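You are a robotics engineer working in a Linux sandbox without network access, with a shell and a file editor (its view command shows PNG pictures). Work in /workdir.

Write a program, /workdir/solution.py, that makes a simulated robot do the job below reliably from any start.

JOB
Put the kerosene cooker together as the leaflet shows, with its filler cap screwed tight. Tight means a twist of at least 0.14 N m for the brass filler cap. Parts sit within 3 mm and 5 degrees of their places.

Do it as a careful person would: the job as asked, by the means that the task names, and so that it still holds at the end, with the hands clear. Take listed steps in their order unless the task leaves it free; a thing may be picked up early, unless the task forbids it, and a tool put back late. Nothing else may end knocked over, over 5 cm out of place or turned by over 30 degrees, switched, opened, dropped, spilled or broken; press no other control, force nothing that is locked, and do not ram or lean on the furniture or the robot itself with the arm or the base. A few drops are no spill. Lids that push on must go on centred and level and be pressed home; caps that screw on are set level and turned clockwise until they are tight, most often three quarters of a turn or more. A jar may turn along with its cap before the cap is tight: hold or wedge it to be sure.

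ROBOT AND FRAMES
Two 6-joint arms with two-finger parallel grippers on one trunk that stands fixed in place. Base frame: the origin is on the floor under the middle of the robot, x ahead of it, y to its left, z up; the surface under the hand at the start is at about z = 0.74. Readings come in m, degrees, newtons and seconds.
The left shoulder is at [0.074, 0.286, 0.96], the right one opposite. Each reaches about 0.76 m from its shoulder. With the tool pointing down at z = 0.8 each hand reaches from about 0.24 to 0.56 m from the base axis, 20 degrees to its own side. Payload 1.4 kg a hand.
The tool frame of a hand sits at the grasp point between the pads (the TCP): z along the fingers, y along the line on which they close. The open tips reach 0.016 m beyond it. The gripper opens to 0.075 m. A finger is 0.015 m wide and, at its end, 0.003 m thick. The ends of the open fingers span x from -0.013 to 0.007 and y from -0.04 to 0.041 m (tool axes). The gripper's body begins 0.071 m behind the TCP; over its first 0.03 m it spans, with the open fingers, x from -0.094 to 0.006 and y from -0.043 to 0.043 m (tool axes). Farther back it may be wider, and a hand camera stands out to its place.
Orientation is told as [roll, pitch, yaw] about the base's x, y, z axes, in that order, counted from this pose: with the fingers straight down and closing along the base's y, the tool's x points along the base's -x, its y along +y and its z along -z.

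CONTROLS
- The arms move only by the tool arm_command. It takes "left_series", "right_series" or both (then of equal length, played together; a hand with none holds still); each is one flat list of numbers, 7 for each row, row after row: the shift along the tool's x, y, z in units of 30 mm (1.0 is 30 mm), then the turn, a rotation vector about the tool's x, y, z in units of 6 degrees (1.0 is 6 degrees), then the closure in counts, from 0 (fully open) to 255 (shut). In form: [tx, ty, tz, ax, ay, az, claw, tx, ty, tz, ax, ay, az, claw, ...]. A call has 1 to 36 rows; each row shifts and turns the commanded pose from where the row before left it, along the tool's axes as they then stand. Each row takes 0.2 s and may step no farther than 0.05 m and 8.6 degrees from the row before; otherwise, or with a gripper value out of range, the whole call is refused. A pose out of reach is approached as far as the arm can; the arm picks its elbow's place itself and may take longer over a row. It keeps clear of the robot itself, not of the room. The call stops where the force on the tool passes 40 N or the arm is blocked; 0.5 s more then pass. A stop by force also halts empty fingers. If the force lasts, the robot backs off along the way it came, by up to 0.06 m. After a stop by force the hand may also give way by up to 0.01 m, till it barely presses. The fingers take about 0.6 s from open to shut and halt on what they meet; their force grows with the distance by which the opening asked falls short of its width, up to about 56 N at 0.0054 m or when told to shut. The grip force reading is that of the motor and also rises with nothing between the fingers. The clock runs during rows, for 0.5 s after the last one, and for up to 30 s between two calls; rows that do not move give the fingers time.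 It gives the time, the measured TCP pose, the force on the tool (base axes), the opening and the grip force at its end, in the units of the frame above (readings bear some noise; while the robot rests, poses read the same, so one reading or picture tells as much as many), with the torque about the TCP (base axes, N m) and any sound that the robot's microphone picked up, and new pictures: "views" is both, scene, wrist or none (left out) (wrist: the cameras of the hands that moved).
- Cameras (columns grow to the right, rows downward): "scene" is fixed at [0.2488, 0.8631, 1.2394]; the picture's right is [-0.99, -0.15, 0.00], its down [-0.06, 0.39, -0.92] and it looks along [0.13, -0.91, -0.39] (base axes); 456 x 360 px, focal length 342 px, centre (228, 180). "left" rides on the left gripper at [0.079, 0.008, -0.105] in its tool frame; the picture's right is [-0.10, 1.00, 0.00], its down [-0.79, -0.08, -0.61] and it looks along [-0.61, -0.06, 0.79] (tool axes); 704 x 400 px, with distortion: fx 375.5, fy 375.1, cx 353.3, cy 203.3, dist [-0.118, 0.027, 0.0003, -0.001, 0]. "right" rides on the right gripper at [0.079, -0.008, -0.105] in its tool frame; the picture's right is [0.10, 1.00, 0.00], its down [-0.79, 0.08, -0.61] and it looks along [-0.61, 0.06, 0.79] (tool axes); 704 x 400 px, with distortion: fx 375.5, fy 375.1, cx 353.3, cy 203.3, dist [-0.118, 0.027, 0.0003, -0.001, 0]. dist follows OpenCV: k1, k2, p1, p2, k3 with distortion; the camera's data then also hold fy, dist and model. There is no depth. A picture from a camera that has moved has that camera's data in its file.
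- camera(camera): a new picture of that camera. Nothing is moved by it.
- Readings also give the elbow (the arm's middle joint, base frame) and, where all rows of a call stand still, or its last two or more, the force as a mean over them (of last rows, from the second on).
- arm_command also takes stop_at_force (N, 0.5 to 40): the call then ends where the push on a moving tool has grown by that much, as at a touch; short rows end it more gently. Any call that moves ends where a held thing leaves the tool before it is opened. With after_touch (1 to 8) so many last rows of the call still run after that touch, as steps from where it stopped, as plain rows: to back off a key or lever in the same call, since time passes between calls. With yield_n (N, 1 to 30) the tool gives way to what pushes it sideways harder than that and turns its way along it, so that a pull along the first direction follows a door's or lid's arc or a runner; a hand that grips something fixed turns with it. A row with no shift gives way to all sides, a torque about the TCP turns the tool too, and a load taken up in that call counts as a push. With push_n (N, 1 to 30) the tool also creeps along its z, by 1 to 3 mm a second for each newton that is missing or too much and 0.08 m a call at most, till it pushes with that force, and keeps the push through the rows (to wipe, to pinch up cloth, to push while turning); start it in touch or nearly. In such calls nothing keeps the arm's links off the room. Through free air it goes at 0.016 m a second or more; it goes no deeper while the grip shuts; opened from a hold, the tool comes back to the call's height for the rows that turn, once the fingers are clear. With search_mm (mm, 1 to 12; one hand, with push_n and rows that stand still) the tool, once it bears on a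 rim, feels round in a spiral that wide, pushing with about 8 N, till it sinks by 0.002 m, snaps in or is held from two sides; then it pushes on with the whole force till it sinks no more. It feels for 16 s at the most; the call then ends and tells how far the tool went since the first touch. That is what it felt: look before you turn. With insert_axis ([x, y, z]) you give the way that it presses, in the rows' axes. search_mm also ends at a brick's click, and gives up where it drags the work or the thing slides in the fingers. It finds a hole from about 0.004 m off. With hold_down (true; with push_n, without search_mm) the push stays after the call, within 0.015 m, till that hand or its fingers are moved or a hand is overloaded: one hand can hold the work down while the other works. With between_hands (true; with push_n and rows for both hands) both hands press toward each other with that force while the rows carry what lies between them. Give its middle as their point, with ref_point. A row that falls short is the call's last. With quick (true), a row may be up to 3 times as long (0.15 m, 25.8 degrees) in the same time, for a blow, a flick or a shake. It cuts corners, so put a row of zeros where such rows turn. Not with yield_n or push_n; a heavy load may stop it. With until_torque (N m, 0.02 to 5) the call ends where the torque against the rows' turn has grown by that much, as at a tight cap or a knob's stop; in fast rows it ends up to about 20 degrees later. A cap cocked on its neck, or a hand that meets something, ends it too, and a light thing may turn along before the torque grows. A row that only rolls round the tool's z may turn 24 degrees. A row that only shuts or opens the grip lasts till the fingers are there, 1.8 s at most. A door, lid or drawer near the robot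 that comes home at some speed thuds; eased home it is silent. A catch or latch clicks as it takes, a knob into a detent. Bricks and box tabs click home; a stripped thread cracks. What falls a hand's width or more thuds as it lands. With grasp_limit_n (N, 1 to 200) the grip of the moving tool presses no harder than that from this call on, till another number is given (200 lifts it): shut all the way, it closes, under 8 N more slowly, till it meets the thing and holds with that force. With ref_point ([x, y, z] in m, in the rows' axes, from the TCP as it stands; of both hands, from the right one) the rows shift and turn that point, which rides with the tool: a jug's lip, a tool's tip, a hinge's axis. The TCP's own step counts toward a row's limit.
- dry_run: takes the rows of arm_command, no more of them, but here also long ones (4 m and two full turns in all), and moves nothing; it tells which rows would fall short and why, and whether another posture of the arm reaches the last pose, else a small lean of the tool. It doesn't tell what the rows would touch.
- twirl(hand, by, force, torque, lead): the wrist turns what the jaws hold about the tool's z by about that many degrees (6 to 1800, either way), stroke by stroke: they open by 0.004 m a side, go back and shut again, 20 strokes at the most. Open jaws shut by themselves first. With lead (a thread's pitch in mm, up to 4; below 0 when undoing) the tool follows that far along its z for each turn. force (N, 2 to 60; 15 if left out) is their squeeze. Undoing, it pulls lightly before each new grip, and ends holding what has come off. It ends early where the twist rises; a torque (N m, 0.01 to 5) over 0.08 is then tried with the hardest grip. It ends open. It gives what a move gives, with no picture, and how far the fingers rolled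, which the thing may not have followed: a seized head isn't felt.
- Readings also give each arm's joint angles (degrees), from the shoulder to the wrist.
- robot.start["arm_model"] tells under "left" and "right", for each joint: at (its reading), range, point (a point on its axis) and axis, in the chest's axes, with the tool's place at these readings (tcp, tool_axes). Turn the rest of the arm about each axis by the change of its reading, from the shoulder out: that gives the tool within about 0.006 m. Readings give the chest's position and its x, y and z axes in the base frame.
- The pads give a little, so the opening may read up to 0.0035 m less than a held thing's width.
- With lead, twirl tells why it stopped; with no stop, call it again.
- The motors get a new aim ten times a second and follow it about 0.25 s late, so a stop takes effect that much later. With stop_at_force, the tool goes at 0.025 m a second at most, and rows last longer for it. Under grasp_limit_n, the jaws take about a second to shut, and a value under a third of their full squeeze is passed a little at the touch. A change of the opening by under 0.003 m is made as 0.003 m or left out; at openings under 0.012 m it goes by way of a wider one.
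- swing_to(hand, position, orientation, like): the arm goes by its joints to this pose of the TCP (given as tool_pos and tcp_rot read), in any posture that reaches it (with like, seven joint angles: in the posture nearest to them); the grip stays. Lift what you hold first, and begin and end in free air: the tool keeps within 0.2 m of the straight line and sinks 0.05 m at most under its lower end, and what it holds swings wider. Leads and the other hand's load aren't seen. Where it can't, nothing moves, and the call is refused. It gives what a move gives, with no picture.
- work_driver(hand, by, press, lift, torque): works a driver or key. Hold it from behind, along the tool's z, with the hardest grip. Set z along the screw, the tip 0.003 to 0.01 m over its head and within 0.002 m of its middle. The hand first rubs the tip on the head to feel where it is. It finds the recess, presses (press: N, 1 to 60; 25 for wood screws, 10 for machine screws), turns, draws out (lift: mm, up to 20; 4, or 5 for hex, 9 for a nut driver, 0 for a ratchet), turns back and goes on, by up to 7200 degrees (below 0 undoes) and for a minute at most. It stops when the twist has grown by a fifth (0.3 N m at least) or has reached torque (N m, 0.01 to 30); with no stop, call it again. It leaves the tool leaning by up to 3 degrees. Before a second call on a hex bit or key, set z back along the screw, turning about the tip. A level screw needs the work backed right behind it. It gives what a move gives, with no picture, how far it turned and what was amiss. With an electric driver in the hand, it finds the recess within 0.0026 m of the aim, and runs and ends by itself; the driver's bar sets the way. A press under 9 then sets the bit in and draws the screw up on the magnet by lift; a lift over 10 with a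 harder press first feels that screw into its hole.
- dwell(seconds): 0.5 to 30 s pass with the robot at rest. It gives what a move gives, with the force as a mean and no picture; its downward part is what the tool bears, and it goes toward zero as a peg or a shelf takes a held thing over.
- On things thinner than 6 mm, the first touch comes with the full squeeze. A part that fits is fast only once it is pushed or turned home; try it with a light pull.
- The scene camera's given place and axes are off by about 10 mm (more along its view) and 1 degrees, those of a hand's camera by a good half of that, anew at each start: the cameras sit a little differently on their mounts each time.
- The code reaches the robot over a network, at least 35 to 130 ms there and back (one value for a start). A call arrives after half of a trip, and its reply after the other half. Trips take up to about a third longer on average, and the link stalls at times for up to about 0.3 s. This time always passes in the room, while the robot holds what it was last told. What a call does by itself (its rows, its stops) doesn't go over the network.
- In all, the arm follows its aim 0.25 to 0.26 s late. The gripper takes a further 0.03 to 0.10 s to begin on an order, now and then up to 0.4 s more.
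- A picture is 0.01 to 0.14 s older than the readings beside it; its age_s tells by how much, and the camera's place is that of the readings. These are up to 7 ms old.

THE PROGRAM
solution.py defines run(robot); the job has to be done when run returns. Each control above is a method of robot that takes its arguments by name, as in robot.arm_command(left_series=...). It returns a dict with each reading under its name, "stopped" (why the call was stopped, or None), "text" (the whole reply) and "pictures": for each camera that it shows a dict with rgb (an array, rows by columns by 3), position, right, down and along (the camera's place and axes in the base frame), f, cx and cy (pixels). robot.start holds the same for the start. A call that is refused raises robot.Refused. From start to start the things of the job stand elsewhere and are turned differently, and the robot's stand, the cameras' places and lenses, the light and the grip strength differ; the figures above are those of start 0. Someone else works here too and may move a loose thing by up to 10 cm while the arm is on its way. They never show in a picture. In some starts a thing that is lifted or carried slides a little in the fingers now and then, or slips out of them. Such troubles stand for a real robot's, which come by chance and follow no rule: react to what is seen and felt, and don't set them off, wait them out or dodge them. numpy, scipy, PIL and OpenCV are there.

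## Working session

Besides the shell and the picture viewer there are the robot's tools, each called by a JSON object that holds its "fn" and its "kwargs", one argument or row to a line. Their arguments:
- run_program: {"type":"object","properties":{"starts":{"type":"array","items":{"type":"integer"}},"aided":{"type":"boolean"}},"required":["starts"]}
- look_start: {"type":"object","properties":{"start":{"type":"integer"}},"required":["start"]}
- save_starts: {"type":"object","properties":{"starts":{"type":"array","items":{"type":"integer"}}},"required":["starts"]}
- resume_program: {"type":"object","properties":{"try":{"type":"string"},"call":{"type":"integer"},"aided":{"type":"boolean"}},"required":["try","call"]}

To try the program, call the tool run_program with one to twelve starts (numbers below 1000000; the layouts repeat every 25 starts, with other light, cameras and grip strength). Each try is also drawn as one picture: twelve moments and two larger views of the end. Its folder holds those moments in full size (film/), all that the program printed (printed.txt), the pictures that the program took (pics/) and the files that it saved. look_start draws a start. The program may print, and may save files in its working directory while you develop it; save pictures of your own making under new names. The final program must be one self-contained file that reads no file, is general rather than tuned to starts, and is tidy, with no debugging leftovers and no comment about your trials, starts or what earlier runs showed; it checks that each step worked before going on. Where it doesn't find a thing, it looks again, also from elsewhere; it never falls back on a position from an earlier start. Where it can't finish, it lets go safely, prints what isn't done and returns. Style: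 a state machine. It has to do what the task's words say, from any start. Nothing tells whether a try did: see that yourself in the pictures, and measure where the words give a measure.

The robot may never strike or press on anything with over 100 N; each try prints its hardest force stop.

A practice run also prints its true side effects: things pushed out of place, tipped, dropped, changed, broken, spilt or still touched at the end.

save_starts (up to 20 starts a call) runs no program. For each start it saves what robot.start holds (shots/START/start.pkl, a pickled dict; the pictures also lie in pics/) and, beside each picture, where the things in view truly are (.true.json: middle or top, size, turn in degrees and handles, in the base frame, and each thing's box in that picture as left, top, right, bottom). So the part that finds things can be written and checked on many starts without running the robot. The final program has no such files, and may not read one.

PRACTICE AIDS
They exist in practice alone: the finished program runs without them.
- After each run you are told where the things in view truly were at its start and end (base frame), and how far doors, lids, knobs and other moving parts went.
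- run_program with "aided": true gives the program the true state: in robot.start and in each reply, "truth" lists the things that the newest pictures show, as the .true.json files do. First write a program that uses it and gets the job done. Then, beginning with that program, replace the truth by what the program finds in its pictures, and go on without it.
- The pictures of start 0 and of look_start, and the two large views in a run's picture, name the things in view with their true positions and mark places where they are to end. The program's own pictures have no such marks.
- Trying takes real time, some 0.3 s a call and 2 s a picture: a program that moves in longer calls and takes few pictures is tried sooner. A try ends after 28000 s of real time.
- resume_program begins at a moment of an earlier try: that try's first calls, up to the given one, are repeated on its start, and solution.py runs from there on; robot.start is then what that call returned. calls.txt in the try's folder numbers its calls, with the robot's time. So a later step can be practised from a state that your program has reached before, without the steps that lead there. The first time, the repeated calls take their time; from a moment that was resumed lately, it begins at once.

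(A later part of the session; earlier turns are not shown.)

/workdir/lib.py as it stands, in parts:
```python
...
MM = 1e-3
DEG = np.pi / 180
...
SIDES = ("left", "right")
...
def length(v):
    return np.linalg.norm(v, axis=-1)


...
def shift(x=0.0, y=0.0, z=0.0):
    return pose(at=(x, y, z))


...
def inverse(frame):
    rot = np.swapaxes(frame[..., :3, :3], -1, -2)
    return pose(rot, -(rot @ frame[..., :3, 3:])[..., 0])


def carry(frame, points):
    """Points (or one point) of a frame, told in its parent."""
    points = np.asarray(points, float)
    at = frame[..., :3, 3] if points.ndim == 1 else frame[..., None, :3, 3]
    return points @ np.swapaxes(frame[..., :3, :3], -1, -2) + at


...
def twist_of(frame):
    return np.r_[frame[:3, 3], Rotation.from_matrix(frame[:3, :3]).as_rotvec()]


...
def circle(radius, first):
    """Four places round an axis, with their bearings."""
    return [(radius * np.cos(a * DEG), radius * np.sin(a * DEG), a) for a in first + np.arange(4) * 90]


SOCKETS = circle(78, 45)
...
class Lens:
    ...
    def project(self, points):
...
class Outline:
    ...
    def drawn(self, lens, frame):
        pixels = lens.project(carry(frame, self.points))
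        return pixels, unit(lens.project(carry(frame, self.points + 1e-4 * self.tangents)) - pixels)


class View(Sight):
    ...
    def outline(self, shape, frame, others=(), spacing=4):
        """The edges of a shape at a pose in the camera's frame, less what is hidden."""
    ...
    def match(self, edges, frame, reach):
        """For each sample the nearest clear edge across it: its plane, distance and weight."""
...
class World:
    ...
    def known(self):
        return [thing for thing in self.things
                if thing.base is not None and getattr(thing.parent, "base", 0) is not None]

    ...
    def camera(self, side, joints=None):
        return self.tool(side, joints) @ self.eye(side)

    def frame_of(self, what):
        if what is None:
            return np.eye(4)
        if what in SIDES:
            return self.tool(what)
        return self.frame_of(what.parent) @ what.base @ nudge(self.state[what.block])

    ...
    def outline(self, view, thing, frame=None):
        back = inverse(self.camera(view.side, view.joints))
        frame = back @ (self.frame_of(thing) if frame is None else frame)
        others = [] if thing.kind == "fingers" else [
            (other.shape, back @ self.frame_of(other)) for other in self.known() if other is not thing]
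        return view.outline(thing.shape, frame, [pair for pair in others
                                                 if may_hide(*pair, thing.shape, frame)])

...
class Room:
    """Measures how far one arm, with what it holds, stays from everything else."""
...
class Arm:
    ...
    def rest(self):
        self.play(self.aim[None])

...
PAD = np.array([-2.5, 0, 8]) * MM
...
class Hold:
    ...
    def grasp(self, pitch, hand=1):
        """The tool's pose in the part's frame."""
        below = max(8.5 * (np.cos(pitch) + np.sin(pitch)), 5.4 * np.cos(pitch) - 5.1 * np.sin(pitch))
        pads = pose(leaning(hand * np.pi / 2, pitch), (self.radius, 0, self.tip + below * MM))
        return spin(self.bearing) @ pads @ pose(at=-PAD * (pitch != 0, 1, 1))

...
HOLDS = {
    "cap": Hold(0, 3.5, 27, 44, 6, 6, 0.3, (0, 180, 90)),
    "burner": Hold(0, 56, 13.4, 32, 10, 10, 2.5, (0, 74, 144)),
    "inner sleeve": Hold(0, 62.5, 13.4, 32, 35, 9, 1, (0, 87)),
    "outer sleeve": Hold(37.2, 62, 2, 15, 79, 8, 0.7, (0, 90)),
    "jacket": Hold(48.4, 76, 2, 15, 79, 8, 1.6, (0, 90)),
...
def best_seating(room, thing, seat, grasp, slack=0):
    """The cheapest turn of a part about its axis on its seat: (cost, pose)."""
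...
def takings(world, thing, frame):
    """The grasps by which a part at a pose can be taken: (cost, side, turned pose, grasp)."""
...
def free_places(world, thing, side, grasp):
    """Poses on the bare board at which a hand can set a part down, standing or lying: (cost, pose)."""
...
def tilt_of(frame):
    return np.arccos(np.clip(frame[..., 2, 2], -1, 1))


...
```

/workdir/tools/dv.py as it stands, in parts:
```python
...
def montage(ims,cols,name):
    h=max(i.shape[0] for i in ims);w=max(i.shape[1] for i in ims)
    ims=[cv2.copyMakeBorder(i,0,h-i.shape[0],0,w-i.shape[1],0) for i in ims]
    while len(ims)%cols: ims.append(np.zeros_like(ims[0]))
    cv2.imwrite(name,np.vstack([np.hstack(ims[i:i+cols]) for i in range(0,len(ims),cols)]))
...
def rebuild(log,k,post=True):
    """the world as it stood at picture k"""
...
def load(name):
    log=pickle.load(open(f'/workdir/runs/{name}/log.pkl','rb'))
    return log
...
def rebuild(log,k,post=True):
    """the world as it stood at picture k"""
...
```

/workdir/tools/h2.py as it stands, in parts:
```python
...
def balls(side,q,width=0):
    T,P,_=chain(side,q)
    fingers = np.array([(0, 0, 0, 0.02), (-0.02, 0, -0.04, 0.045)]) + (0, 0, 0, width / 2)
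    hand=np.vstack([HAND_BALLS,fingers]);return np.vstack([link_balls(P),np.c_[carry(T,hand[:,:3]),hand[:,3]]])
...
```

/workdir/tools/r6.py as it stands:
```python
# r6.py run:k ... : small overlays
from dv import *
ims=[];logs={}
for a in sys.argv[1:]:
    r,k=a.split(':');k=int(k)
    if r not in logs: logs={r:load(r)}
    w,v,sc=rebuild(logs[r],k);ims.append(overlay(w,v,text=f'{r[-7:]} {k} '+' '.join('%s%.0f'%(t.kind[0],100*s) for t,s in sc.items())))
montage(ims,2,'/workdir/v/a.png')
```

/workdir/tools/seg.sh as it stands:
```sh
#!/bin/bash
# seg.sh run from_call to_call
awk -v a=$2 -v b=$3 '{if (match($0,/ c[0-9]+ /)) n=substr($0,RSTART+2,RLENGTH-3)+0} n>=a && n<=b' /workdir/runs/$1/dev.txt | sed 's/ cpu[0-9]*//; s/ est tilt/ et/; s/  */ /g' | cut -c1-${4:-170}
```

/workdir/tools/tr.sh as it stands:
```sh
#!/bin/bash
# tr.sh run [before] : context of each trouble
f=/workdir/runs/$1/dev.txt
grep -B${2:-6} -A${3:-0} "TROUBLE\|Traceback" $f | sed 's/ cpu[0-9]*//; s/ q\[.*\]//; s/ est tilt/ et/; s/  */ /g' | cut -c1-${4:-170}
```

View /workdir/v/a.png

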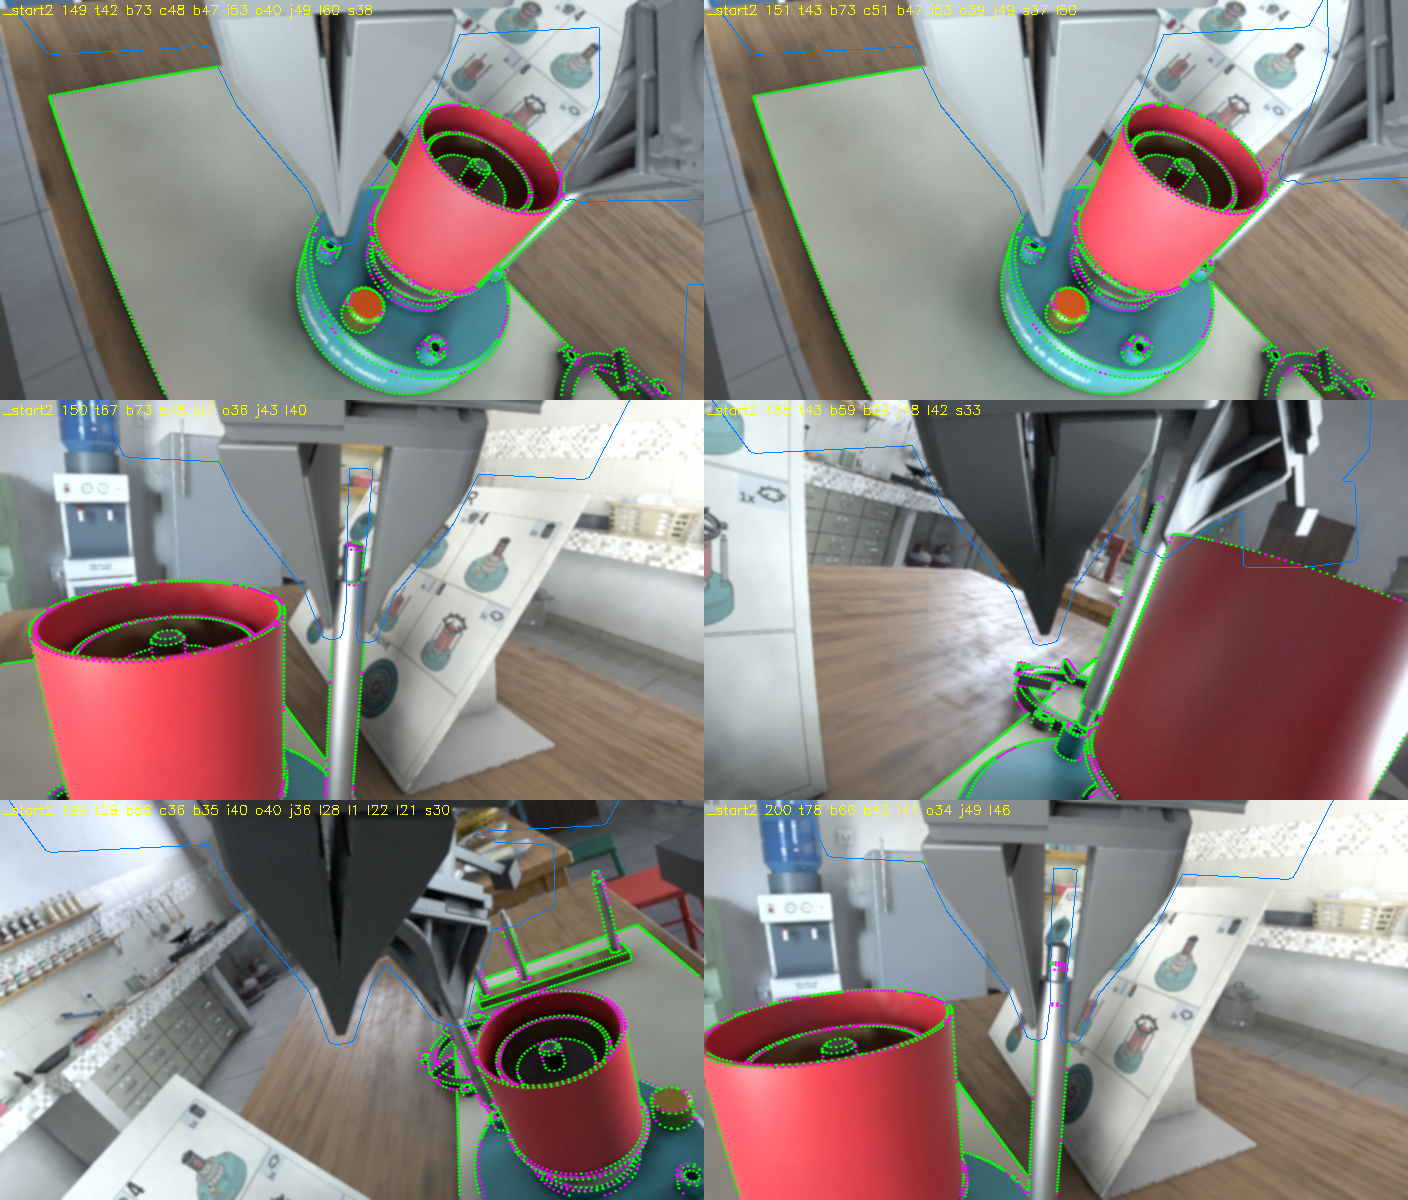

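```bash
cd /workdir; F='s/ yaw [-0-9.]*//; s/ tilt / t/; s/ q\[.*//'; tools/seg.sh 021_start10 490 603 170 | sed "$F" | sed 's/ t[0-9]* b[0-9]*\( [a-z][0-9-]*\)* LEG/ LEG/; s/ w[0-9.]* / /' | cut -c1-110 | awk 'NR%1==0' | head -64; echo; tools/tr.sh 021_start14 5 0 150 | sed "$F"; tools/tr.sh 021_start1 5 0 150 | sed "$F" | grep -v BEHIND | head -40
```

```text
 p137 c490 r b67 l22 s44 l41 LEG50 | true [345.1 0. 103. ] t0 err [ 0.6 -1.6 -0.7] et 0.3
carry_over [leg] c490 t1203 right
 p138 c493 r i50 o49 j45 l32 LEG50 off 5.2 51.8 0.9 | true [ 58. 58. 182.] t1 err [ 1.1 -0.2 0.3] et 0.9
 p139 c498 l LEG37 off 5.0 20.3 0.2 | true [ 53. 55.9 151. ] t0 err [-0.7 3. -0.2] et 0.2
 p140 c502 l LEG58 l26 s23 off 5.7 20.6 0.2 | true [ 53. 55.9 151. ] t0 err [-1.6 3.3 0.1] et 0.2
align [leg] c502 t1236 right
 p141 c506 r i52 o50 j49 l21 LEG48 off 1.6 17.3 0.4 | true [ 55.1 53. 148. ] t0 err [-1.1 2. -0.2] et 0.4
 p142 c507 l LEG49 l30 s21 off 1.4 17.1 0.3 | true [ 55.1 53. 148. ] t0 err [-1.4 2.4 -0.4] et 0.3
 p143 c511 r i50 o47 j49 l20 LEG50 off 1.6 17.0 0.4 | true [ 55.1 53. 148. ] t0 err [-1. 2.2 -0.5] et 0.4
 p144 c512 l LEG51 l30 s23 off 1.8 16.6 0.3 | true [ 55.1 53. 148. ] t0 err [-1.7 3. -0.9] et 0.3
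 p145 c516 r i42 o48 j52 l20 LEG49 off 2.0 16.0 0.4 | true [ 58.1 54. 147. ] t0 err [-1.8 2.4 -0.5] et 0.4
 p146 c517 l LEG42 l30 s23 off 2.0 15.9 0.2 | true [ 58.1 54. 147. ] t0 err [-2. 2.6 -0.6] et 0.2
 p147 c520 r i48 o47 j47 l18 LEG51 off 0.5 17.7 0.2 | true [ 56.1 53. 149. ] t0 err [-1. 2.5 -0.8] et 0.2
 p148 c521 l LEG47 l32 s22 off 0.6 17.5 0.2 | true [ 56.1 53. 149. ] t0 err [-1.4 2.9 -1. ] et 0.2
lower [leg] c521 t1280 right
 p149 c525 r j50 l22 LEG50 off 1.7 -0.6 0.7 | true [ 55.1 54. 130. ] t1 err [-0.4 1.8 -0.1] et 0.7
 p150 c526 l LEG64 l31 s22 off 3.3 -0.8 0.6 | true [ 55.1 54. 130. ] t1 err [-1.5 3.1 -0.3] et 0.6
 p151 c529 r j49 l23 LEG48 off 3.3 -0.6 1.1 | true [ 55.1 54. 130. ] t1 err [-1.8 2.2 -0.1] et 1.1
 p152 c530 l LEG62 l28 s24 off 3.4 -0.6 1.1 | true [ 55.1 54. 130. ] t1 err [-1.8 2.2 -0.1] et 1.1
 p153 c532 r i51 o51 j51 l23 LEG52 off 1.4 20.6 0.7 | true [ 57.1 52. 151. ] t1 err [-1. 1.2 0.1] et 0.7
 p154 c533 l LEG43 l30 s22 off 1.4 20.2 0.4 | true [ 57.1 52. 151. ] t1 err [-1.7 2.1 -0.3] et 0.4
align [leg] c533 t1305 right
 p155 c537 r i44 o49 j47 l19 LEG51 off 0.3 15.3 0.1 | true [ 56.1 53. 146. ] t0 err [-1.1 2.2 -0.2] et 0.1
 p156 c538 l LEG45 l29 s24 off 0.4 15.2 0.2 | true [ 56.1 53. 146. ] t0 err [-1.3 2.4 -0.3] et 0.2
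lower [leg] c538 t1317 right
 p157 c542 r o41 j49 l28 LEG52 off 1.0 0.0 0.2 | true [ 55. 55. 131.] t0 err [-0.3 0.7 -0.5] et 0.2
 p158 c543 l LEG58 l30 s28 off 2.5 -0.3 0.1 | true [ 55. 55. 131.] t0 err [-1.4 2. -0.8] et 0.1
 p159 c546 r o30 j48 l21 LEG47 off 2.5 1.9 0.4 | true [ 55. 56. 133.] t0 err [-1.7 1.5 -0.6] et 0.4
 p160 c547 l LEG58 l30 s26 off 2.7 1.9 0.1 | true [ 55. 56. 133.] t0 err [-1.6 1.3 -0.6] et 0.1
 p161 c549 r i49 o49 j50 l20 LEG54 off 1.8 15.5 0.3 | true [ 57.1 54. 146. ] t1 err [-0.5 0.3 -0. ] et 0.3
 p162 c550 l LEG39 l31 s30 off 1.4 15.2 0.8 | true [ 57.1 54. 146. ] t1 err [-1.4 1.5 -0.3] et 0.8
 p163 c554 l LEG14 l21 s30 l41 off 1.5 16.2 0.6 | true [ 57.1 54. 147. ] t1 err [-1.2 1.4 -0.3] et 0.6
 p164 c557 l LEG6 off 1.2 16.7 0.6 | true [ 57.1 54. 148. ] t1 err [-1.4 1.4 -0.8] et 0.6
 p165 c561 l LEG43 s45 off 0.7 17.0 0.3 | true [ 57.1 54. 148. ] t1 err [-2.3 1.9 -0.5] et 0.3
align [leg] c561 t1368 right
 p166 c564 r i44 o51 j49 l23 LEG51 off 0.2 18.4 0.4 | true [ 57.1 53. 149. ] t0 err [-2.4 2.6 -0.1] et 0.4
 p167 c565 l LEG47 s46 off 0.5 18.1 0.4 | true [ 57.1 53. 149. ] t0 err [-2.5 2.5 -0.4] et 0.4
lower [leg] c565 t1376 right
 p168 c569 r o39 j49 l30 LEG50 off 2.9 -0.1 0.1 | true [ 55. 55. 131.] t0 err [-1.8 2.5 -0.6] et 0.1
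 p169 c570 l LEG61 s44 off 3.3 -0.2 0.2 | true [ 55. 55. 131.] t0 err [-1.9 2.5 -0.7] et 0.2
 p170 c573 r o29 j48 l25 LEG50 off 3.5 -0.6 0.6 | true [ 55. 55. 130.] t0 err [-1.8 2.1 -0.1] et 0.6
 p171 c574 l LEG66 s45 off 3.6 -0.7 0.4 | true [ 55. 55. 130.] t0 err [-2.1 2.4 -0.2] et 0.4
 p172 c576 r i43 o50 j46 l20 LEG54 off 1.0 17.3 0.7 | true [ 57.1 54. 148. ] t1 err [-1.2 0.9 -0.2] et 0.7
 p173 c577 l LEG41 s46 off 1.9 16.9 0.5 | true [ 57.1 54. 148. ] t1 err [-2.3 2.4 -0.6] et 0.5
 p174 c581 l LEG17 l21 s33 l43 off 2.2 17.8 0.6 | true [ 57.1 54. 149. ] t1 err [-2. 2.5 -0.7] et 0.6
 p175 c584 l t41 b60 c50 b49 j29 l30 s40 off 2.4 18.1 0.7 | true [ 56.1 54. 149. ] t1 err [-1.1 2.6 -0.4] et 0
 p176 c588 l LEG48 l29 s38 off 2.2 18.0 0.5 | true [ 56.1 54. 150. ] t1 err [-1.3 2.7 -1.5] et 0.5
align [leg] c588 t1424 right
 p177 c592 r i52 o46 j47 l23 LEG52 off 0.6 17.4 0.2 | true [ 56.1 52. 148. ] t0 err [-1.3 2.8 -0.1] et 0.2
 p178 c593 l LEG48 l28 s39 off 0.7 17.1 0.3 | true [ 56.1 52. 148. ] t0 err [-1.6 3. -0.4] et 0.3
lower [leg] c593 t1435 right
 p179 c597 r o24 j49 l24 LEG50 off 1.8 -0.3 0.6 | true [ 55. 55. 131.] t0 err [-0.4 1.1 -0.8] et 0.6
 p180 c598 l LEG66 l29 s39 off 3.0 -0.6 0.3 | true [ 55. 55. 131.] t0 err [-1.5 2.3 -1.1] et 0.3
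 p181 c601 r o42 j46 l27 LEG49 off 2.5 0.4 0.6 | true [ 55. 55. 131.] t0 err [-0.6 1.8 -0.1] et 0.6
 p182 c602 l LEG60 l30 s40 off 3.3 0.2 0.1 | true [ 55. 55. 131.] t0 err [-1.5 2.9 -0.3] et 0.1
 TROUBLE the leg does not go home
recover [leg] c602 t1453 right
carry_over [leg] c603 t1458 right

 p109 c418 l w15.3 t42 b68 i50 o43 l46 s47 JAC46 off 1.6 0.2 0.5 | true [ 0. 0. 144.] t0 err [-0.8 -0.8 0.2] et 0.5
 p110 c419 r w0.0 t43 b73 c51 b64 i37 o52 JAC62 off 1.0 0.2 0.3 | true [ 0. 0. 144.] t0 err [-0.6 -0.4 0.2] et 0.3
approach [leg] c419 t1056 left
 p111 c423 r w28.1 t45 b70 l25 l14 s47 LEG17 | true [346.8 -69.1 75. ] t0 err [-0.5 -3.3 0.7] et 0.1
 p112 c426 r w0.0 b57 l51 l37 s48 | true [346.8 -69.1 75. ] t0 err [-0.5 -3.3 0.7] et 0.1
 TROUBLE the leg is not where it was
 uneven 0.05497047291666263
 p23 c84 r w0.0 t35 b59 CAP19 s46 j52 b46 | true [ 121.1 -174.9 14. ] t90 err [2. 1.2 0.2] et 87.6
 uneven 0.03732582312302377
 p24 c87 r w0.0 t42 b48 CAP18 l56 l40 s45 | true [ 121.1 -174.9 14. ] t90 err [2.1 1.2 0.2] et 87.6
 uneven 0.07799353213478694
 TROUBLE the cap's ends are not to be told apart
--
 p43 c148 r w44.6 t49 b71 b42 j56 CAP60 off 0.5 0.2 0.4 | true [ 0.3 -76. 75. ] t0 err [-0.4 -0.4 0.2] et 0.4
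 p44 c150 r w44.6 t47 b73 CAP65 b50 j61 off 0.5 0.1 0.2 | true [ 0.3 -76. 75. ] t0 err [-0.3 -0.5 0.1] et 0.2
 TROUBLE the left arm is held up
--
approach [leg] c546 t1373 left
 p158 c551 l w28.1 l35 l19 | true [ 310.1 -174.6 75. ] t0 err [2.1 2.3 0.3] et 0.1
 p159 c554 l w0.0 b69 l49 l33 LEG51 | true [ 310.1 -174.6 75. ] t0 err [1.9 2.6 0.2] et 0.2
 p160 c557 l w28.0 l24 l19 l18 LEG35 | true [ 310.1 -174.6 75. ] t0 err [2.3 2.4 0.3] et 0.2
 p161 c561 l w28.0 LEG0 l-1 l-5 l1 | true [ 310.1 -174.6 75. ] t0 err [2.3 2.4 0.3] et 0.2
 TROUBLE the leg is not where it was
--
 p162 c566 r w0.0 t55 b43 l29 l23 s34 leg lost: [([0.339, -0.32, 0.827], 0), ([0.409, -0.32, 0.827], 0), ([0.479, -0.321, 0.827], 0), ([0.549, -0.321,
 p163 c569 r w0.0 t50 b47 b57 j58 l55 s41 leg lost: [([0.339, -0.32, 0.827], 0), ([0.409, -0.32, 0.827], 0), ([0.479, -0.321, 0.827], 0), ([0.549, -0.
approach [leg] c569 t1430 left
 p164 c574 l w28.0 l38 l20 | true [ 310.1 -174.6 75. ] t0 err [2. 2.4 0.2] et 0.1
 p165 c577 l w0.0 | true [ 310.1 -174.6 75. ] t0 err [2. 2.4 0.2] et 0.1
 TROUBLE the leg is not where it was
--
 p192 c673 r w11.8 b76 i57 o36 j30 l21 LEG31 off 6.2 51.8 0.8 | true [ 60. 58.1 183. ] t1 err [-0.9 1.3 -0.7] et 0.8
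 p193 c677 l w0.0 t31 b64 c36 b24 o23 j25 l21 l17 l-5 s28 LEG30 off 2.5 22.6 0.7 | true [ 57. 57. 153.] t2 err [-0.8 -0.5 0.1] et 0.7
 TROUBLE the left arm is held up
```

```bash
cd /workdir/tools && export OMP_NUM_THREADS=1; cat > r7.py <<'E'
# r7.py run:k[:kind] ... : zoomed overlays round the focus part (raw | overlay)
from dv import *
ims=[];logs={}
for a in sys.argv[1:]:
    r,k,*rest=a.split(':');k=int(k)
    if r not in logs: logs={r:load(r)}
    w,v,sc=rebuild(logs[r],k);p=logs[r]['pics'][k]
    th=w.things[int(rest[0])] if rest else ([t for t in w.things if t.parent in SIDES] or [w.things[p['focus']]])[0]
    uv=v.lens.project(carry(inverse(w.camera(v.side))@w.frame_of(th),th.shape.balls[:,:3]));uv=np.clip(uv,0,v.lens.size)
    c=(uv.min(0)+uv.max(0))/2;h=max(np.ptp(uv,axis=0).max()/2+15,40);s=350/(2*h)
    M=np.array([[-s,0,175+s*c[0]],[0,-s,175+s*c[1]]]);im=cv2.warpAffine((255*(v.colour[...,::-1].clip(0,255)/255.)**.8).astype(np.uint8),M,(350,350),flags=cv2.INTER_CUBIC);ov=im.copy()
    for t in w.known():
        e=w.outline(v,t)
        if not len(e): continue
        F=inverse(w.camera(v.side))@w.frame_of(t);u,_=e.drawn(v.lens,F);_,off,ww=v.match(e,F,3)
        for x,o,q in zip(u@M[:,:2].T+M[:,2],off,ww):
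            if abs(x).max()<2000: cv2.circle(ov,(int(x[0]*8),int(x[1]*8)),8,((0,255,0) if t is th else (255,255,0)) if q>0 and abs(o)<1 else (255,0,255),-1,cv2.LINE_AA,3)
    cv2.putText(ov,f'{r[-7:]} {k} {100*sc.get(th,-1):.0f}',(3,14),0,.45,(0,255,255),1);ims.append(np.hstack([im,ov]))
montage(ims,2,'/workdir/v/a.png')
E
python3 r7.py 021_start10:150 021_start10:169 021_start10:149 021_start10:180 021_start1:23 021_start1:24; cp ../v/a.png ../v/b.png; python3 r6.py 021_start14:111 021_start14:112 021_start1:158 021_start1:161 021_start1:164 021_start1:165
```

```text
(no output)
```

View /workdir/v/b.png

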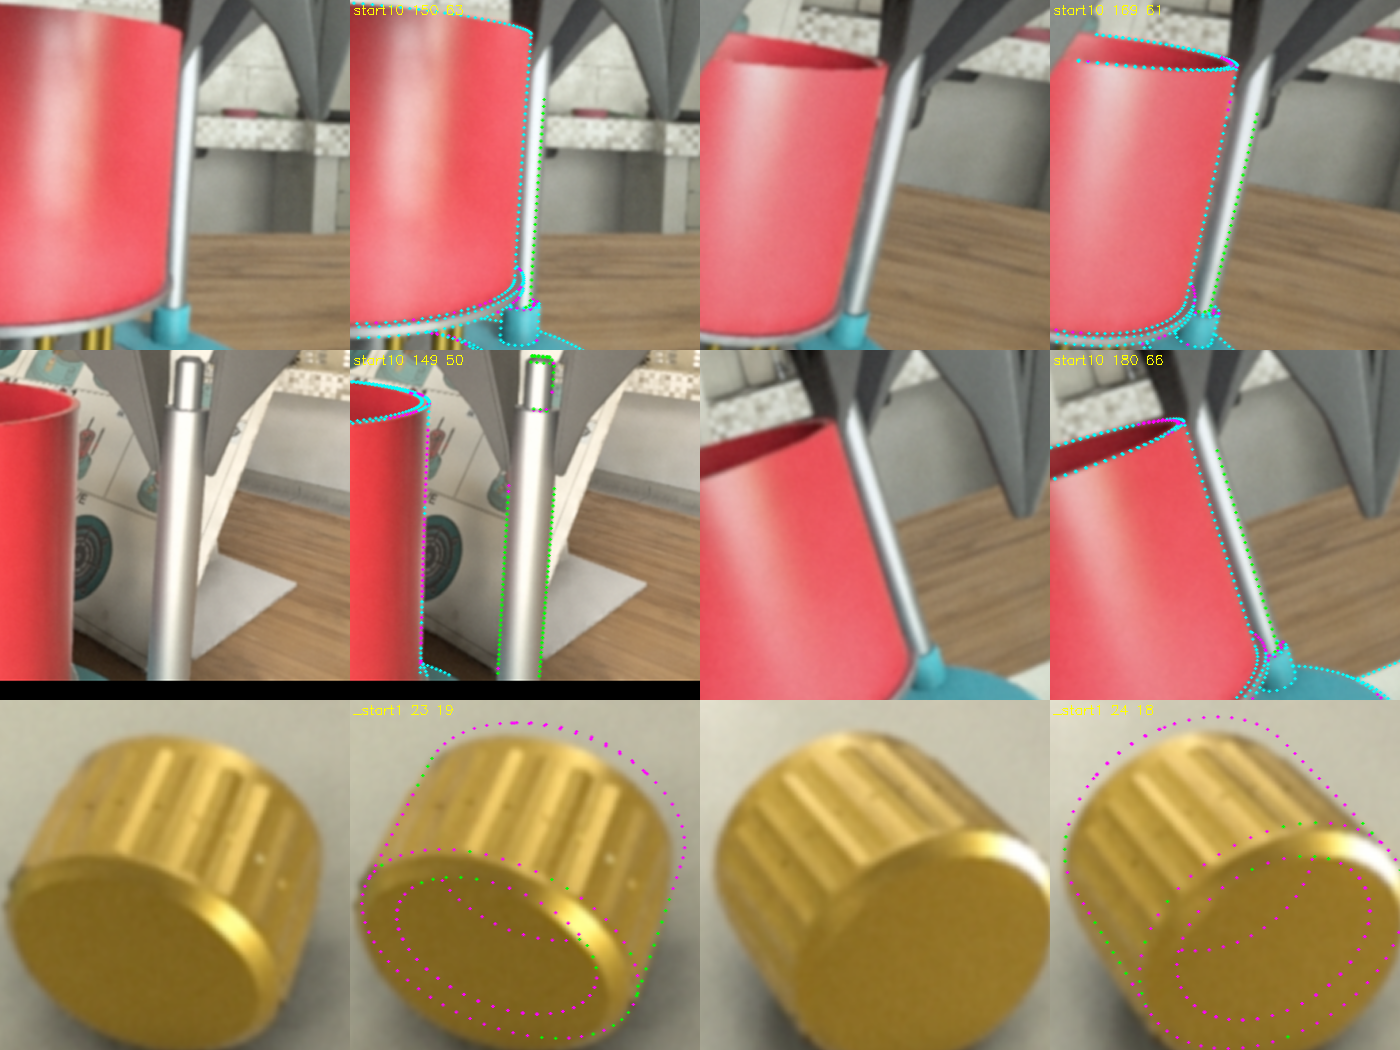

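View /workdir/v/a.png

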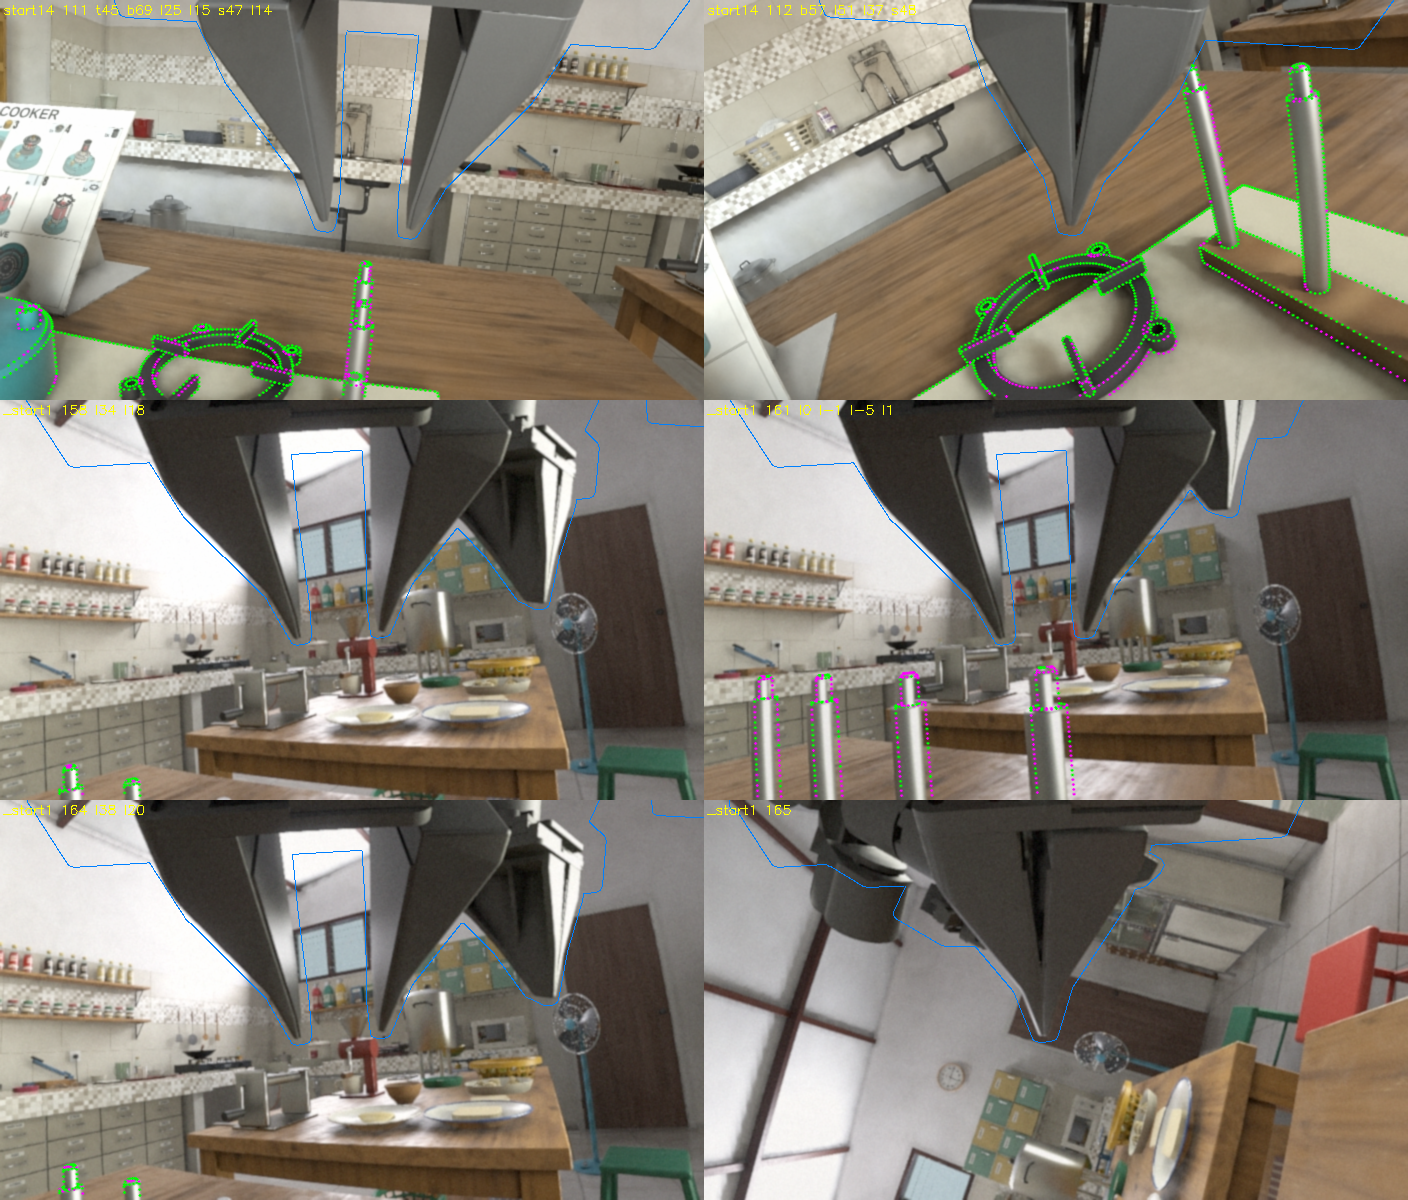

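```bash
cd /workdir/tools && export OMP_NUM_THREADS=1; F='s/ yaw [-0-9.]*//; s/ tilt / t/; s/ q\[.*//'; ./seg.sh 021_start18 470 505 150 | sed "$F"; grep "^carry_over \[leg" ../runs/021_start18/dev.txt | cut -c1-100; cat > l1.py <<'E'
from dv import *
log=load('021_start18');k=max(i for i,p in enumerate(log['pics']) if p['call']<=661);w,v,_=rebuild(log,k)
for t in w.things: print(t.kind,None if t.base is None else (w.frame_of(t)[:3,3]*1e3,w.frame_of(t)[:3,2]))
leg=[t for t in w.things if t.kind=='leg' and tilt_of(w.frame_of(t))>1][0];tank=w.things[0]
seats=[w.frame_of(tank)@shift(x*MM,y*MM,.057) for x,y,_ in SOCKETS]
T=list(takings(w,leg,w.frame_of(leg)))
for c,s,tu,g in T: print('%.1f'%c,s,'rel pitch %.0f'%(np.arctan2(-g[1,2],-g[2,2])/DEG),'tool z',(tu@g)[:3,2],'places',len(list(free_places(w,leg,s,g))))
for side in SIDES:
    room=Room(w,side,.028,skip=[leg],alone=True)
    print(side,{p:round(float(best_seating(room,leg,seats[1] if seats[1][0,3]>.5 and seats[1][1,3]>.1 else [s for s in seats if s[0,3]>.5 and s[1,3]>.1][0],HOLDS['leg'].grasp(p*DEG))[0]),1) for p in(10,20,28,36,44,52,60,70,80)})
E
python3 l1.py
```

```text
 p132 c471 l w28.1 LEG42 l42 l32 l31 | true [ 347. -142. 75.] t0 err [1. 1.5 0.5] et 0.1
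pick [leg] c474 t1170 left
 p133 c475 l w28.1 b71 LEG38 l42 l32 l31 | true [ 347. -142. 75.] t0 err [1.2 1.4 0.5] et 0.1
 p134 c479 l w11.9 b71 l43 l34 l35 LEG52 | true [ 346. -142. 99.] t1 err [-0.8 0.2 0.7] et 0.4
carry_over [leg] c479 t1178 left
 STOP 480 stopped in row 8 (left hand): the held thing left the tool; the commanded pose is now the measured one
 TROUBLE the leg slipped out of the fingers
recover [leg] c480 t1182 left
seek [leg] c480 t1182 left
 p135 c484 r w0.0 b57 l32 l34 s41 leg lost: [([0.474, -0.181, 0.758], 90), ([0.425, -0.273, 0.827], 0), ([0.495, -0.272, 0.827], 0), ([0.565, -0.272, 
 p136 c487 r w0.0 b68 l44 l19 l39 s54 leg lost: [([0.474, -0.181, 0.758], 90), ([0.425, -0.273, 0.827], 0), ([0.495, -0.272, 0.827], 0), ([0.565, -0.2
 p137 c490 r w0.0 t45 b60 c36 b62 j54 l50 l46 l20 s45 leg lost: [([0.474, -0.181, 0.758], 90), ([0.425, -0.273, 0.827], 0), ([0.495, -0.272, 0.827], 0
approach [leg] c490 t1208 left
 p138 c493 r w28.1 b73 l25 s47 LEG21 | true [345. -2. 75.] t0 err [1. 1.6 0.8] et 0.1
 p139 c496 r w0.0 b65 l56 s57 LEG55 | true [345. -2. 75.] t0 err [1.3 1.6 0.8] et 0.1
 p140 c499 r w28.1 b72 LEG11 l28 s44 | true [345. -2. 75.] t0 err [1.3 1.6 0.8] et 0.1
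 p141 c501 r w28.1 b71 LEG36 l26 s49 l30 | true [345. -2. 75.] t0 err [1.1 1.5 0.8] et 0.2
pick [leg] c503 t1243 right
 p142 c504 r w28.1 b68 l51 LEG16 l29 s49 l36 | true [345. -2. 75.] t0 err [1.1 1.5 0.8] et 0.2
carry_over [leg] c479 t1178 cpu144 left q[-64.2  51.4  57.9  17.1  85.7   0.5]
carry_over [leg] c508 t1251 cpu162 right q[  3.9   6.3 121.5   4.8  91.2   2.2]
carry_over [leg] c578 t1413 cpu185 right q[  4.7  -3.2 127.2  17.   91.2   3. ]
carry_over [leg] c624 t1529 cpu197 right q[ 2.7 33.  77.5 38.8 90.   2.3]
tank (array([491.94,  67.68, 752.09]), array([-0.,  0.,  1.]))
board (array([452.14,  67.14, 751.91]), array([0., 0., 1.]))
cap (array([415.8 ,  68.55, 812.69]), array([-0.  ,  0.01,  1.  ]))
burner (array([491.47,  68.53, 807.26]), array([0., 0., 1.]))
inner sleeve (array([491.49,  67.63, 851.28]), array([0., 0., 1.]))
outer sleeve (array([490.74,  69.  , 850.38]), array([0., 0., 1.]))
jacket (array([490.78,  69.03, 851.16]), array([0., 0., 1.]))
leg (array([ 520.76, -136.73,  758.73]), array([-0.73, -0.69,  0.01]))
leg (array([437.65, 123.68, 809.25]), array([-0.02, -0.01,  1.  ]))
leg (array([546.33,  12.02, 808.97]), array([0.02, 0.02, 1.  ]))
leg (array([435.8 ,  13.56, 809.1 ]), array([ 0.02, -0.  ,  1.  ]))
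support (array([ 594.04, -144.96,  751.24]), array([ 0., -0.,  1.]))
left {10: inf, 20: inf, 28: 0.4, 36: 0.1, 44: 0.2, 52: 0.3, 60: 0.4, 70: 0.5, 80: 0.6}
right {10: inf, 20: inf, 28: inf, 36: inf, 44: inf, 52: inf, 60: inf, 70: inf, 80: inf}
```

View /workdir/runs/021_start18/film.png

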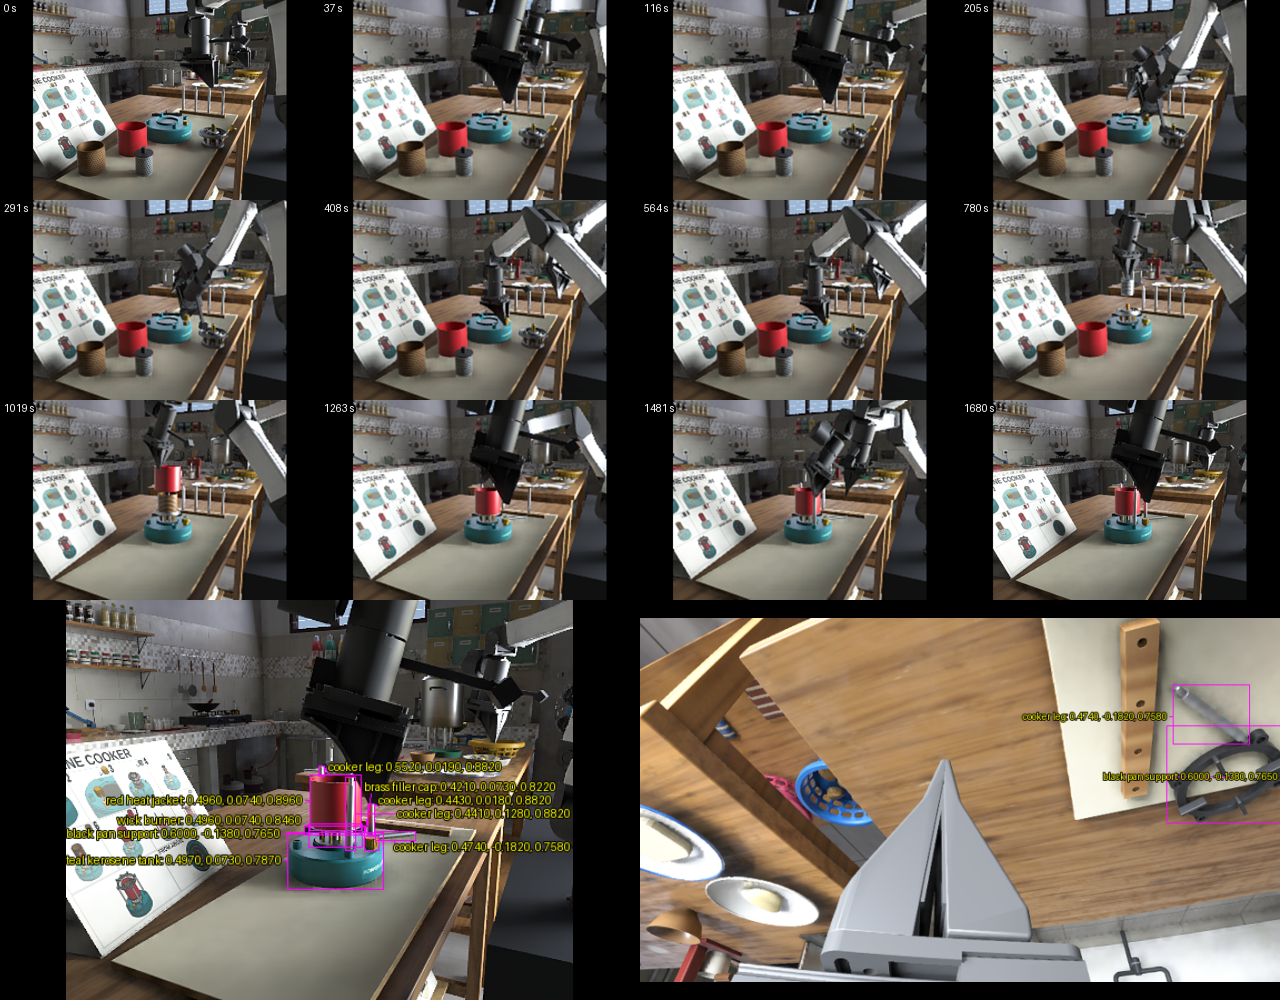

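```bash
cd /workdir/tools && export OMP_NUM_THREADS=1; for d in ../runs/021_* ../runs/020_start17; do echo -n "$(basename $d): "; grep -B1 uneven $d/dev.txt | grep -o "CAP[0-9-]*\|uneven .\{4\}\| tilt [0-9]* " | tr '\n' ' '; echo; done; cat > s1.py <<'E'
# change of the in-hand pose from picture to picture, in the pads' frame
from dv import *
np.set_printoptions(precision=1)
for name in sys.argv[1:]:
    log=load(name);prev={};out=[]
    for k,p in enumerate(log['pics']):
        now={i:(kind,b) for i,(kind,b,par) in enumerate(p['pre'][2]) if par in SIDES}
        for i,(kind,b) in now.items():
            if i in prev:
                t=twist_of(shift(*-PAD)@b@inverse(prev[i][1])@shift(*PAD));first=prev[i][2]
                if (length(t[:3])>2.2*MM or length(t[3:])>2.2*DEG): out.append(f"p{k-1}{log['pics'][k-1]['side'][0]}#{first} {kind[:3]} {t[:3]*1e3}{t[3:]/DEG}".replace('  ',' '))
        prev={i:(kind,b,prev[i][2]+1 if i in prev else 0) for i,(kind,b) in now.items()}
    print(name,*out,sep='\n   ')
E
python3 s1.py 021_start0 021_start1 021_start10 021_start14 021_start18 020_start17 018_start3 018_start4 018_start7 018_start11
```

```text
021_start0: CAP53  tilt 0  uneven 0.10 
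021_start1: CAP42  tilt 180  uneven 0.55 CAP27  tilt 90  uneven 0.05 CAP19  tilt 90  uneven 0.03 CAP18  tilt 90  uneven 0.07 CAP56  tilt 90  uneven 0.06 
021_start10: CAP55  tilt 0  uneven 0.09 
021_start14: CAP53  tilt 0  uneven 0.05 
021_start18: CAP47  tilt 31  uneven 0.19 
021_start2: CAP49  tilt 0  uneven 0.03 
020_start17: CAP42  tilt 0  uneven 0.02 
021_start0
   p87r#0 jac [ 1.8 -1.4 -0.9][-0.2 0.1 0.1]
   p132l#5 leg [-2.8 0.5 3.7][ 0.1 1.1 -0. ]
   p133l#6 leg [ 4.  0.8 -1.5][ 0.2 -1.2 -0.1]
   p134r#7 leg [-1.2 -1.2 -2. ][-0.3 0.1 0.1]
   p158r#1 leg [ 1.9 -0.4 1.3][-0.3 -1.2 0.1]
021_start1
   p80r#3 inn [ 1.9 1.1 -0.9][ 1.1 -0.8 -0.8]
   p192r#1 leg [-1.8 -0.2 2.4][-0.1 1.7 0.1]
   p195l#4 leg [-0.9 0.3 3.5][-0.9 1.1 0.7]
   p196l#5 leg [-3.9 -1.4 0.5][-1.1 1.1 0.9]
   p198l#7 leg [ 5.  3.7 -5. ][ 0.6 -1.6 -0.4]
   p201l#10 leg [ 3.9 4. -5.8][ 0.6 -1.2 -0.4]
   p203l#12 leg [-10.4  3.2  8.3][ 4.2 2. -3.1]
   p204r#13 leg [ 7.6 -10.9 -1.1][-3.6 -2.6 2.6]
   p222l#2 leg [-1.5 0.1 2. ][ 0.  0.9 -0. ]
021_start10
   p127r#4 leg [-1.6 -0.1 1.8][-0.  0.3 0. ]
   p139l#2 leg [-2.6 0.3 3. ][-0. -0.2 0. ]
   p172r#35 leg [ 1.6 -0.1 -1.8][ 0.1 -0.7 -0.1]
   p183r#46 leg [ 2.3 -0.2 -2.7][ 0. -1.1 -0. ]
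   p198r#1 leg [-1.7 0.4 1.9][ 0.3 1.2 -0.3]
021_start14
   p120r#0 leg [ 1.8 -0.5 -1.5][ 0.2 -0.6 -0.2]
   p121r#1 leg [-2. -0.1 1.9][-0.2 1.1 0.2]
   p138l#0 leg [-1.9 1.5 1.5][-0.  0.4 0. ]
   p140r#2 leg [-0.4 -0.  0.5][ 0.1 -2.3 -0.1]
   p141r#3 leg [-0.3 -0.3 -0.4][-0.2 2.6 0.3]
021_start18
   p17l#0 cap [-0.3 -0.3 0.8][-0.  2.6 0. ]
   p20r#3 cap [ 1.4 -0.1 -2.7][-0.2 -0.1 0.3]
   p65r#3 bur [-0.9 2.1 1.5][-0.1 -0.5 0. ]
   p66l#4 bur [ 0.9 -2.3 -1.2][-0.1 0.2 0. ]
   p93l#0 out [ 1.8 2.1 -0.5][ 1. -0.2 -0.5]
   p112l#1 jac [0.3 0.4 0.5][-0.7 -2.9 0.4]
   p144r#1 leg [-1.6 -0.  1.9][ 0.  1.3 -0. ]
020_start17
   p106l#1 leg [-2.5 0.3 9. ][ 0.2 3.7 -0.3]
   p107r#2 leg [ 6.4 0.2 -6.9][-0. -4.5 -0.1]
   p109l#4 leg [-0.9 -0.6 -3.8][-0.3 -1.  0.5]
   p110r#5 leg [-1.8 -0.1 2. ][-0.  0.8 0. ]
   p137l#13 leg [-2.6 0.4 3.1][ 0.1 1.6 -0.1]
   p179r#19 leg [ 3. -0.3 0.1][-0.1 -1.1 0. ]
   p199r#13 sup [-0.8 -0.2 0.9][0. 6.4 0.3]
018_start3
   p145r#0 leg [4.9 0. 0.6][ 0. -2.8 -0. ]
   p146r#1 leg [-5.2 0.2 0.3][ 0.  1.9 -0. ]
   p157r#0 leg [ 2.6 -0.7 1. ][-0.2 -1.4 0. ]
   p158r#1 leg [-3.9 -0.  1.1][ 0.  1.9 -0. ]
018_start4
   p93l#1 jac [ 1.5 -0.2 3.3][ 1.6 -3.5 -0.5]
   p107l#1 leg [-5.4 0.6 8.2][ 0.7 4.1 -0.6]
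   p108r#2 leg [ 2.6 0.3 -3. ][ 0. -1.3 -0.1]
   p109r#3 leg [ 3.5 -0.9 -2.6][-0.3 -2.2 0.3]
   p125l#2 leg [-2.7 0.1 3. ][-0. -0.4 0. ]
   p132r#9 leg [ 2. -0.1 -2.2][-0. -0.8 0. ]
   p133l#10 leg [-1.6 0.  2.3][-0. 1. 0.]
   p143l#20 leg [-1.8 0.1 2.2][ 0.  1.2 -0. ]
   p151r#28 leg [ 1.9 -0.1 -1.9][-0. -0.8 0. ]
   p164r#0 leg [ 2.3 -0.2 -4.8][-0.3 -1.8 0.2]
   p165r#1 leg [-1.2 0.5 4.1][ 0.2 1.4 -0.2]
   p176r#0 leg [3.7 0.9 1.9][-0.2 -1.1 0.1]
   p177r#1 leg [-1.4 0.  1.9][-0.  0.6 0. ]
018_start7
   p116l#0 leg [ 2.7 0.8 -2.4][ 0.2 -1.5 -0.2]
   p118r#2 leg [-1.9 -0.2 1.8][-0.  0.7 0. ]
   p130l#14 leg [ 1.6 0.2 -1.5][ 0. -0.9 -0. ]
   p131r#15 leg [-1.7 -0.2 1.7][-0.1 1.  0.1]
   p132l#16 leg [ 1.8 0.2 -1.8][ 0. -1.1 -0. ]
   p133r#17 leg [-1.8 -0.2 1.8][-0.1 1.1 0.1]
   p134l#18 leg [ 1.8 0.2 -1.7][ 0.1 -1.1 -0.1]
   p144l#0 leg [ 2.3 0.9 -1.9][ 0.3 -1.2 -0.3]
018_start11
   p19r#1 cap [ 0.2 -0.1 0.1][ 0.4 2.4 -0. ]
   p138l#10 leg [-2.1 5.2 -0.1][ 1.8 0.8 -0.7]
   p139r#11 leg [ 2.6 -5.1 -0.3][-1.8 -1.  0.7]
```

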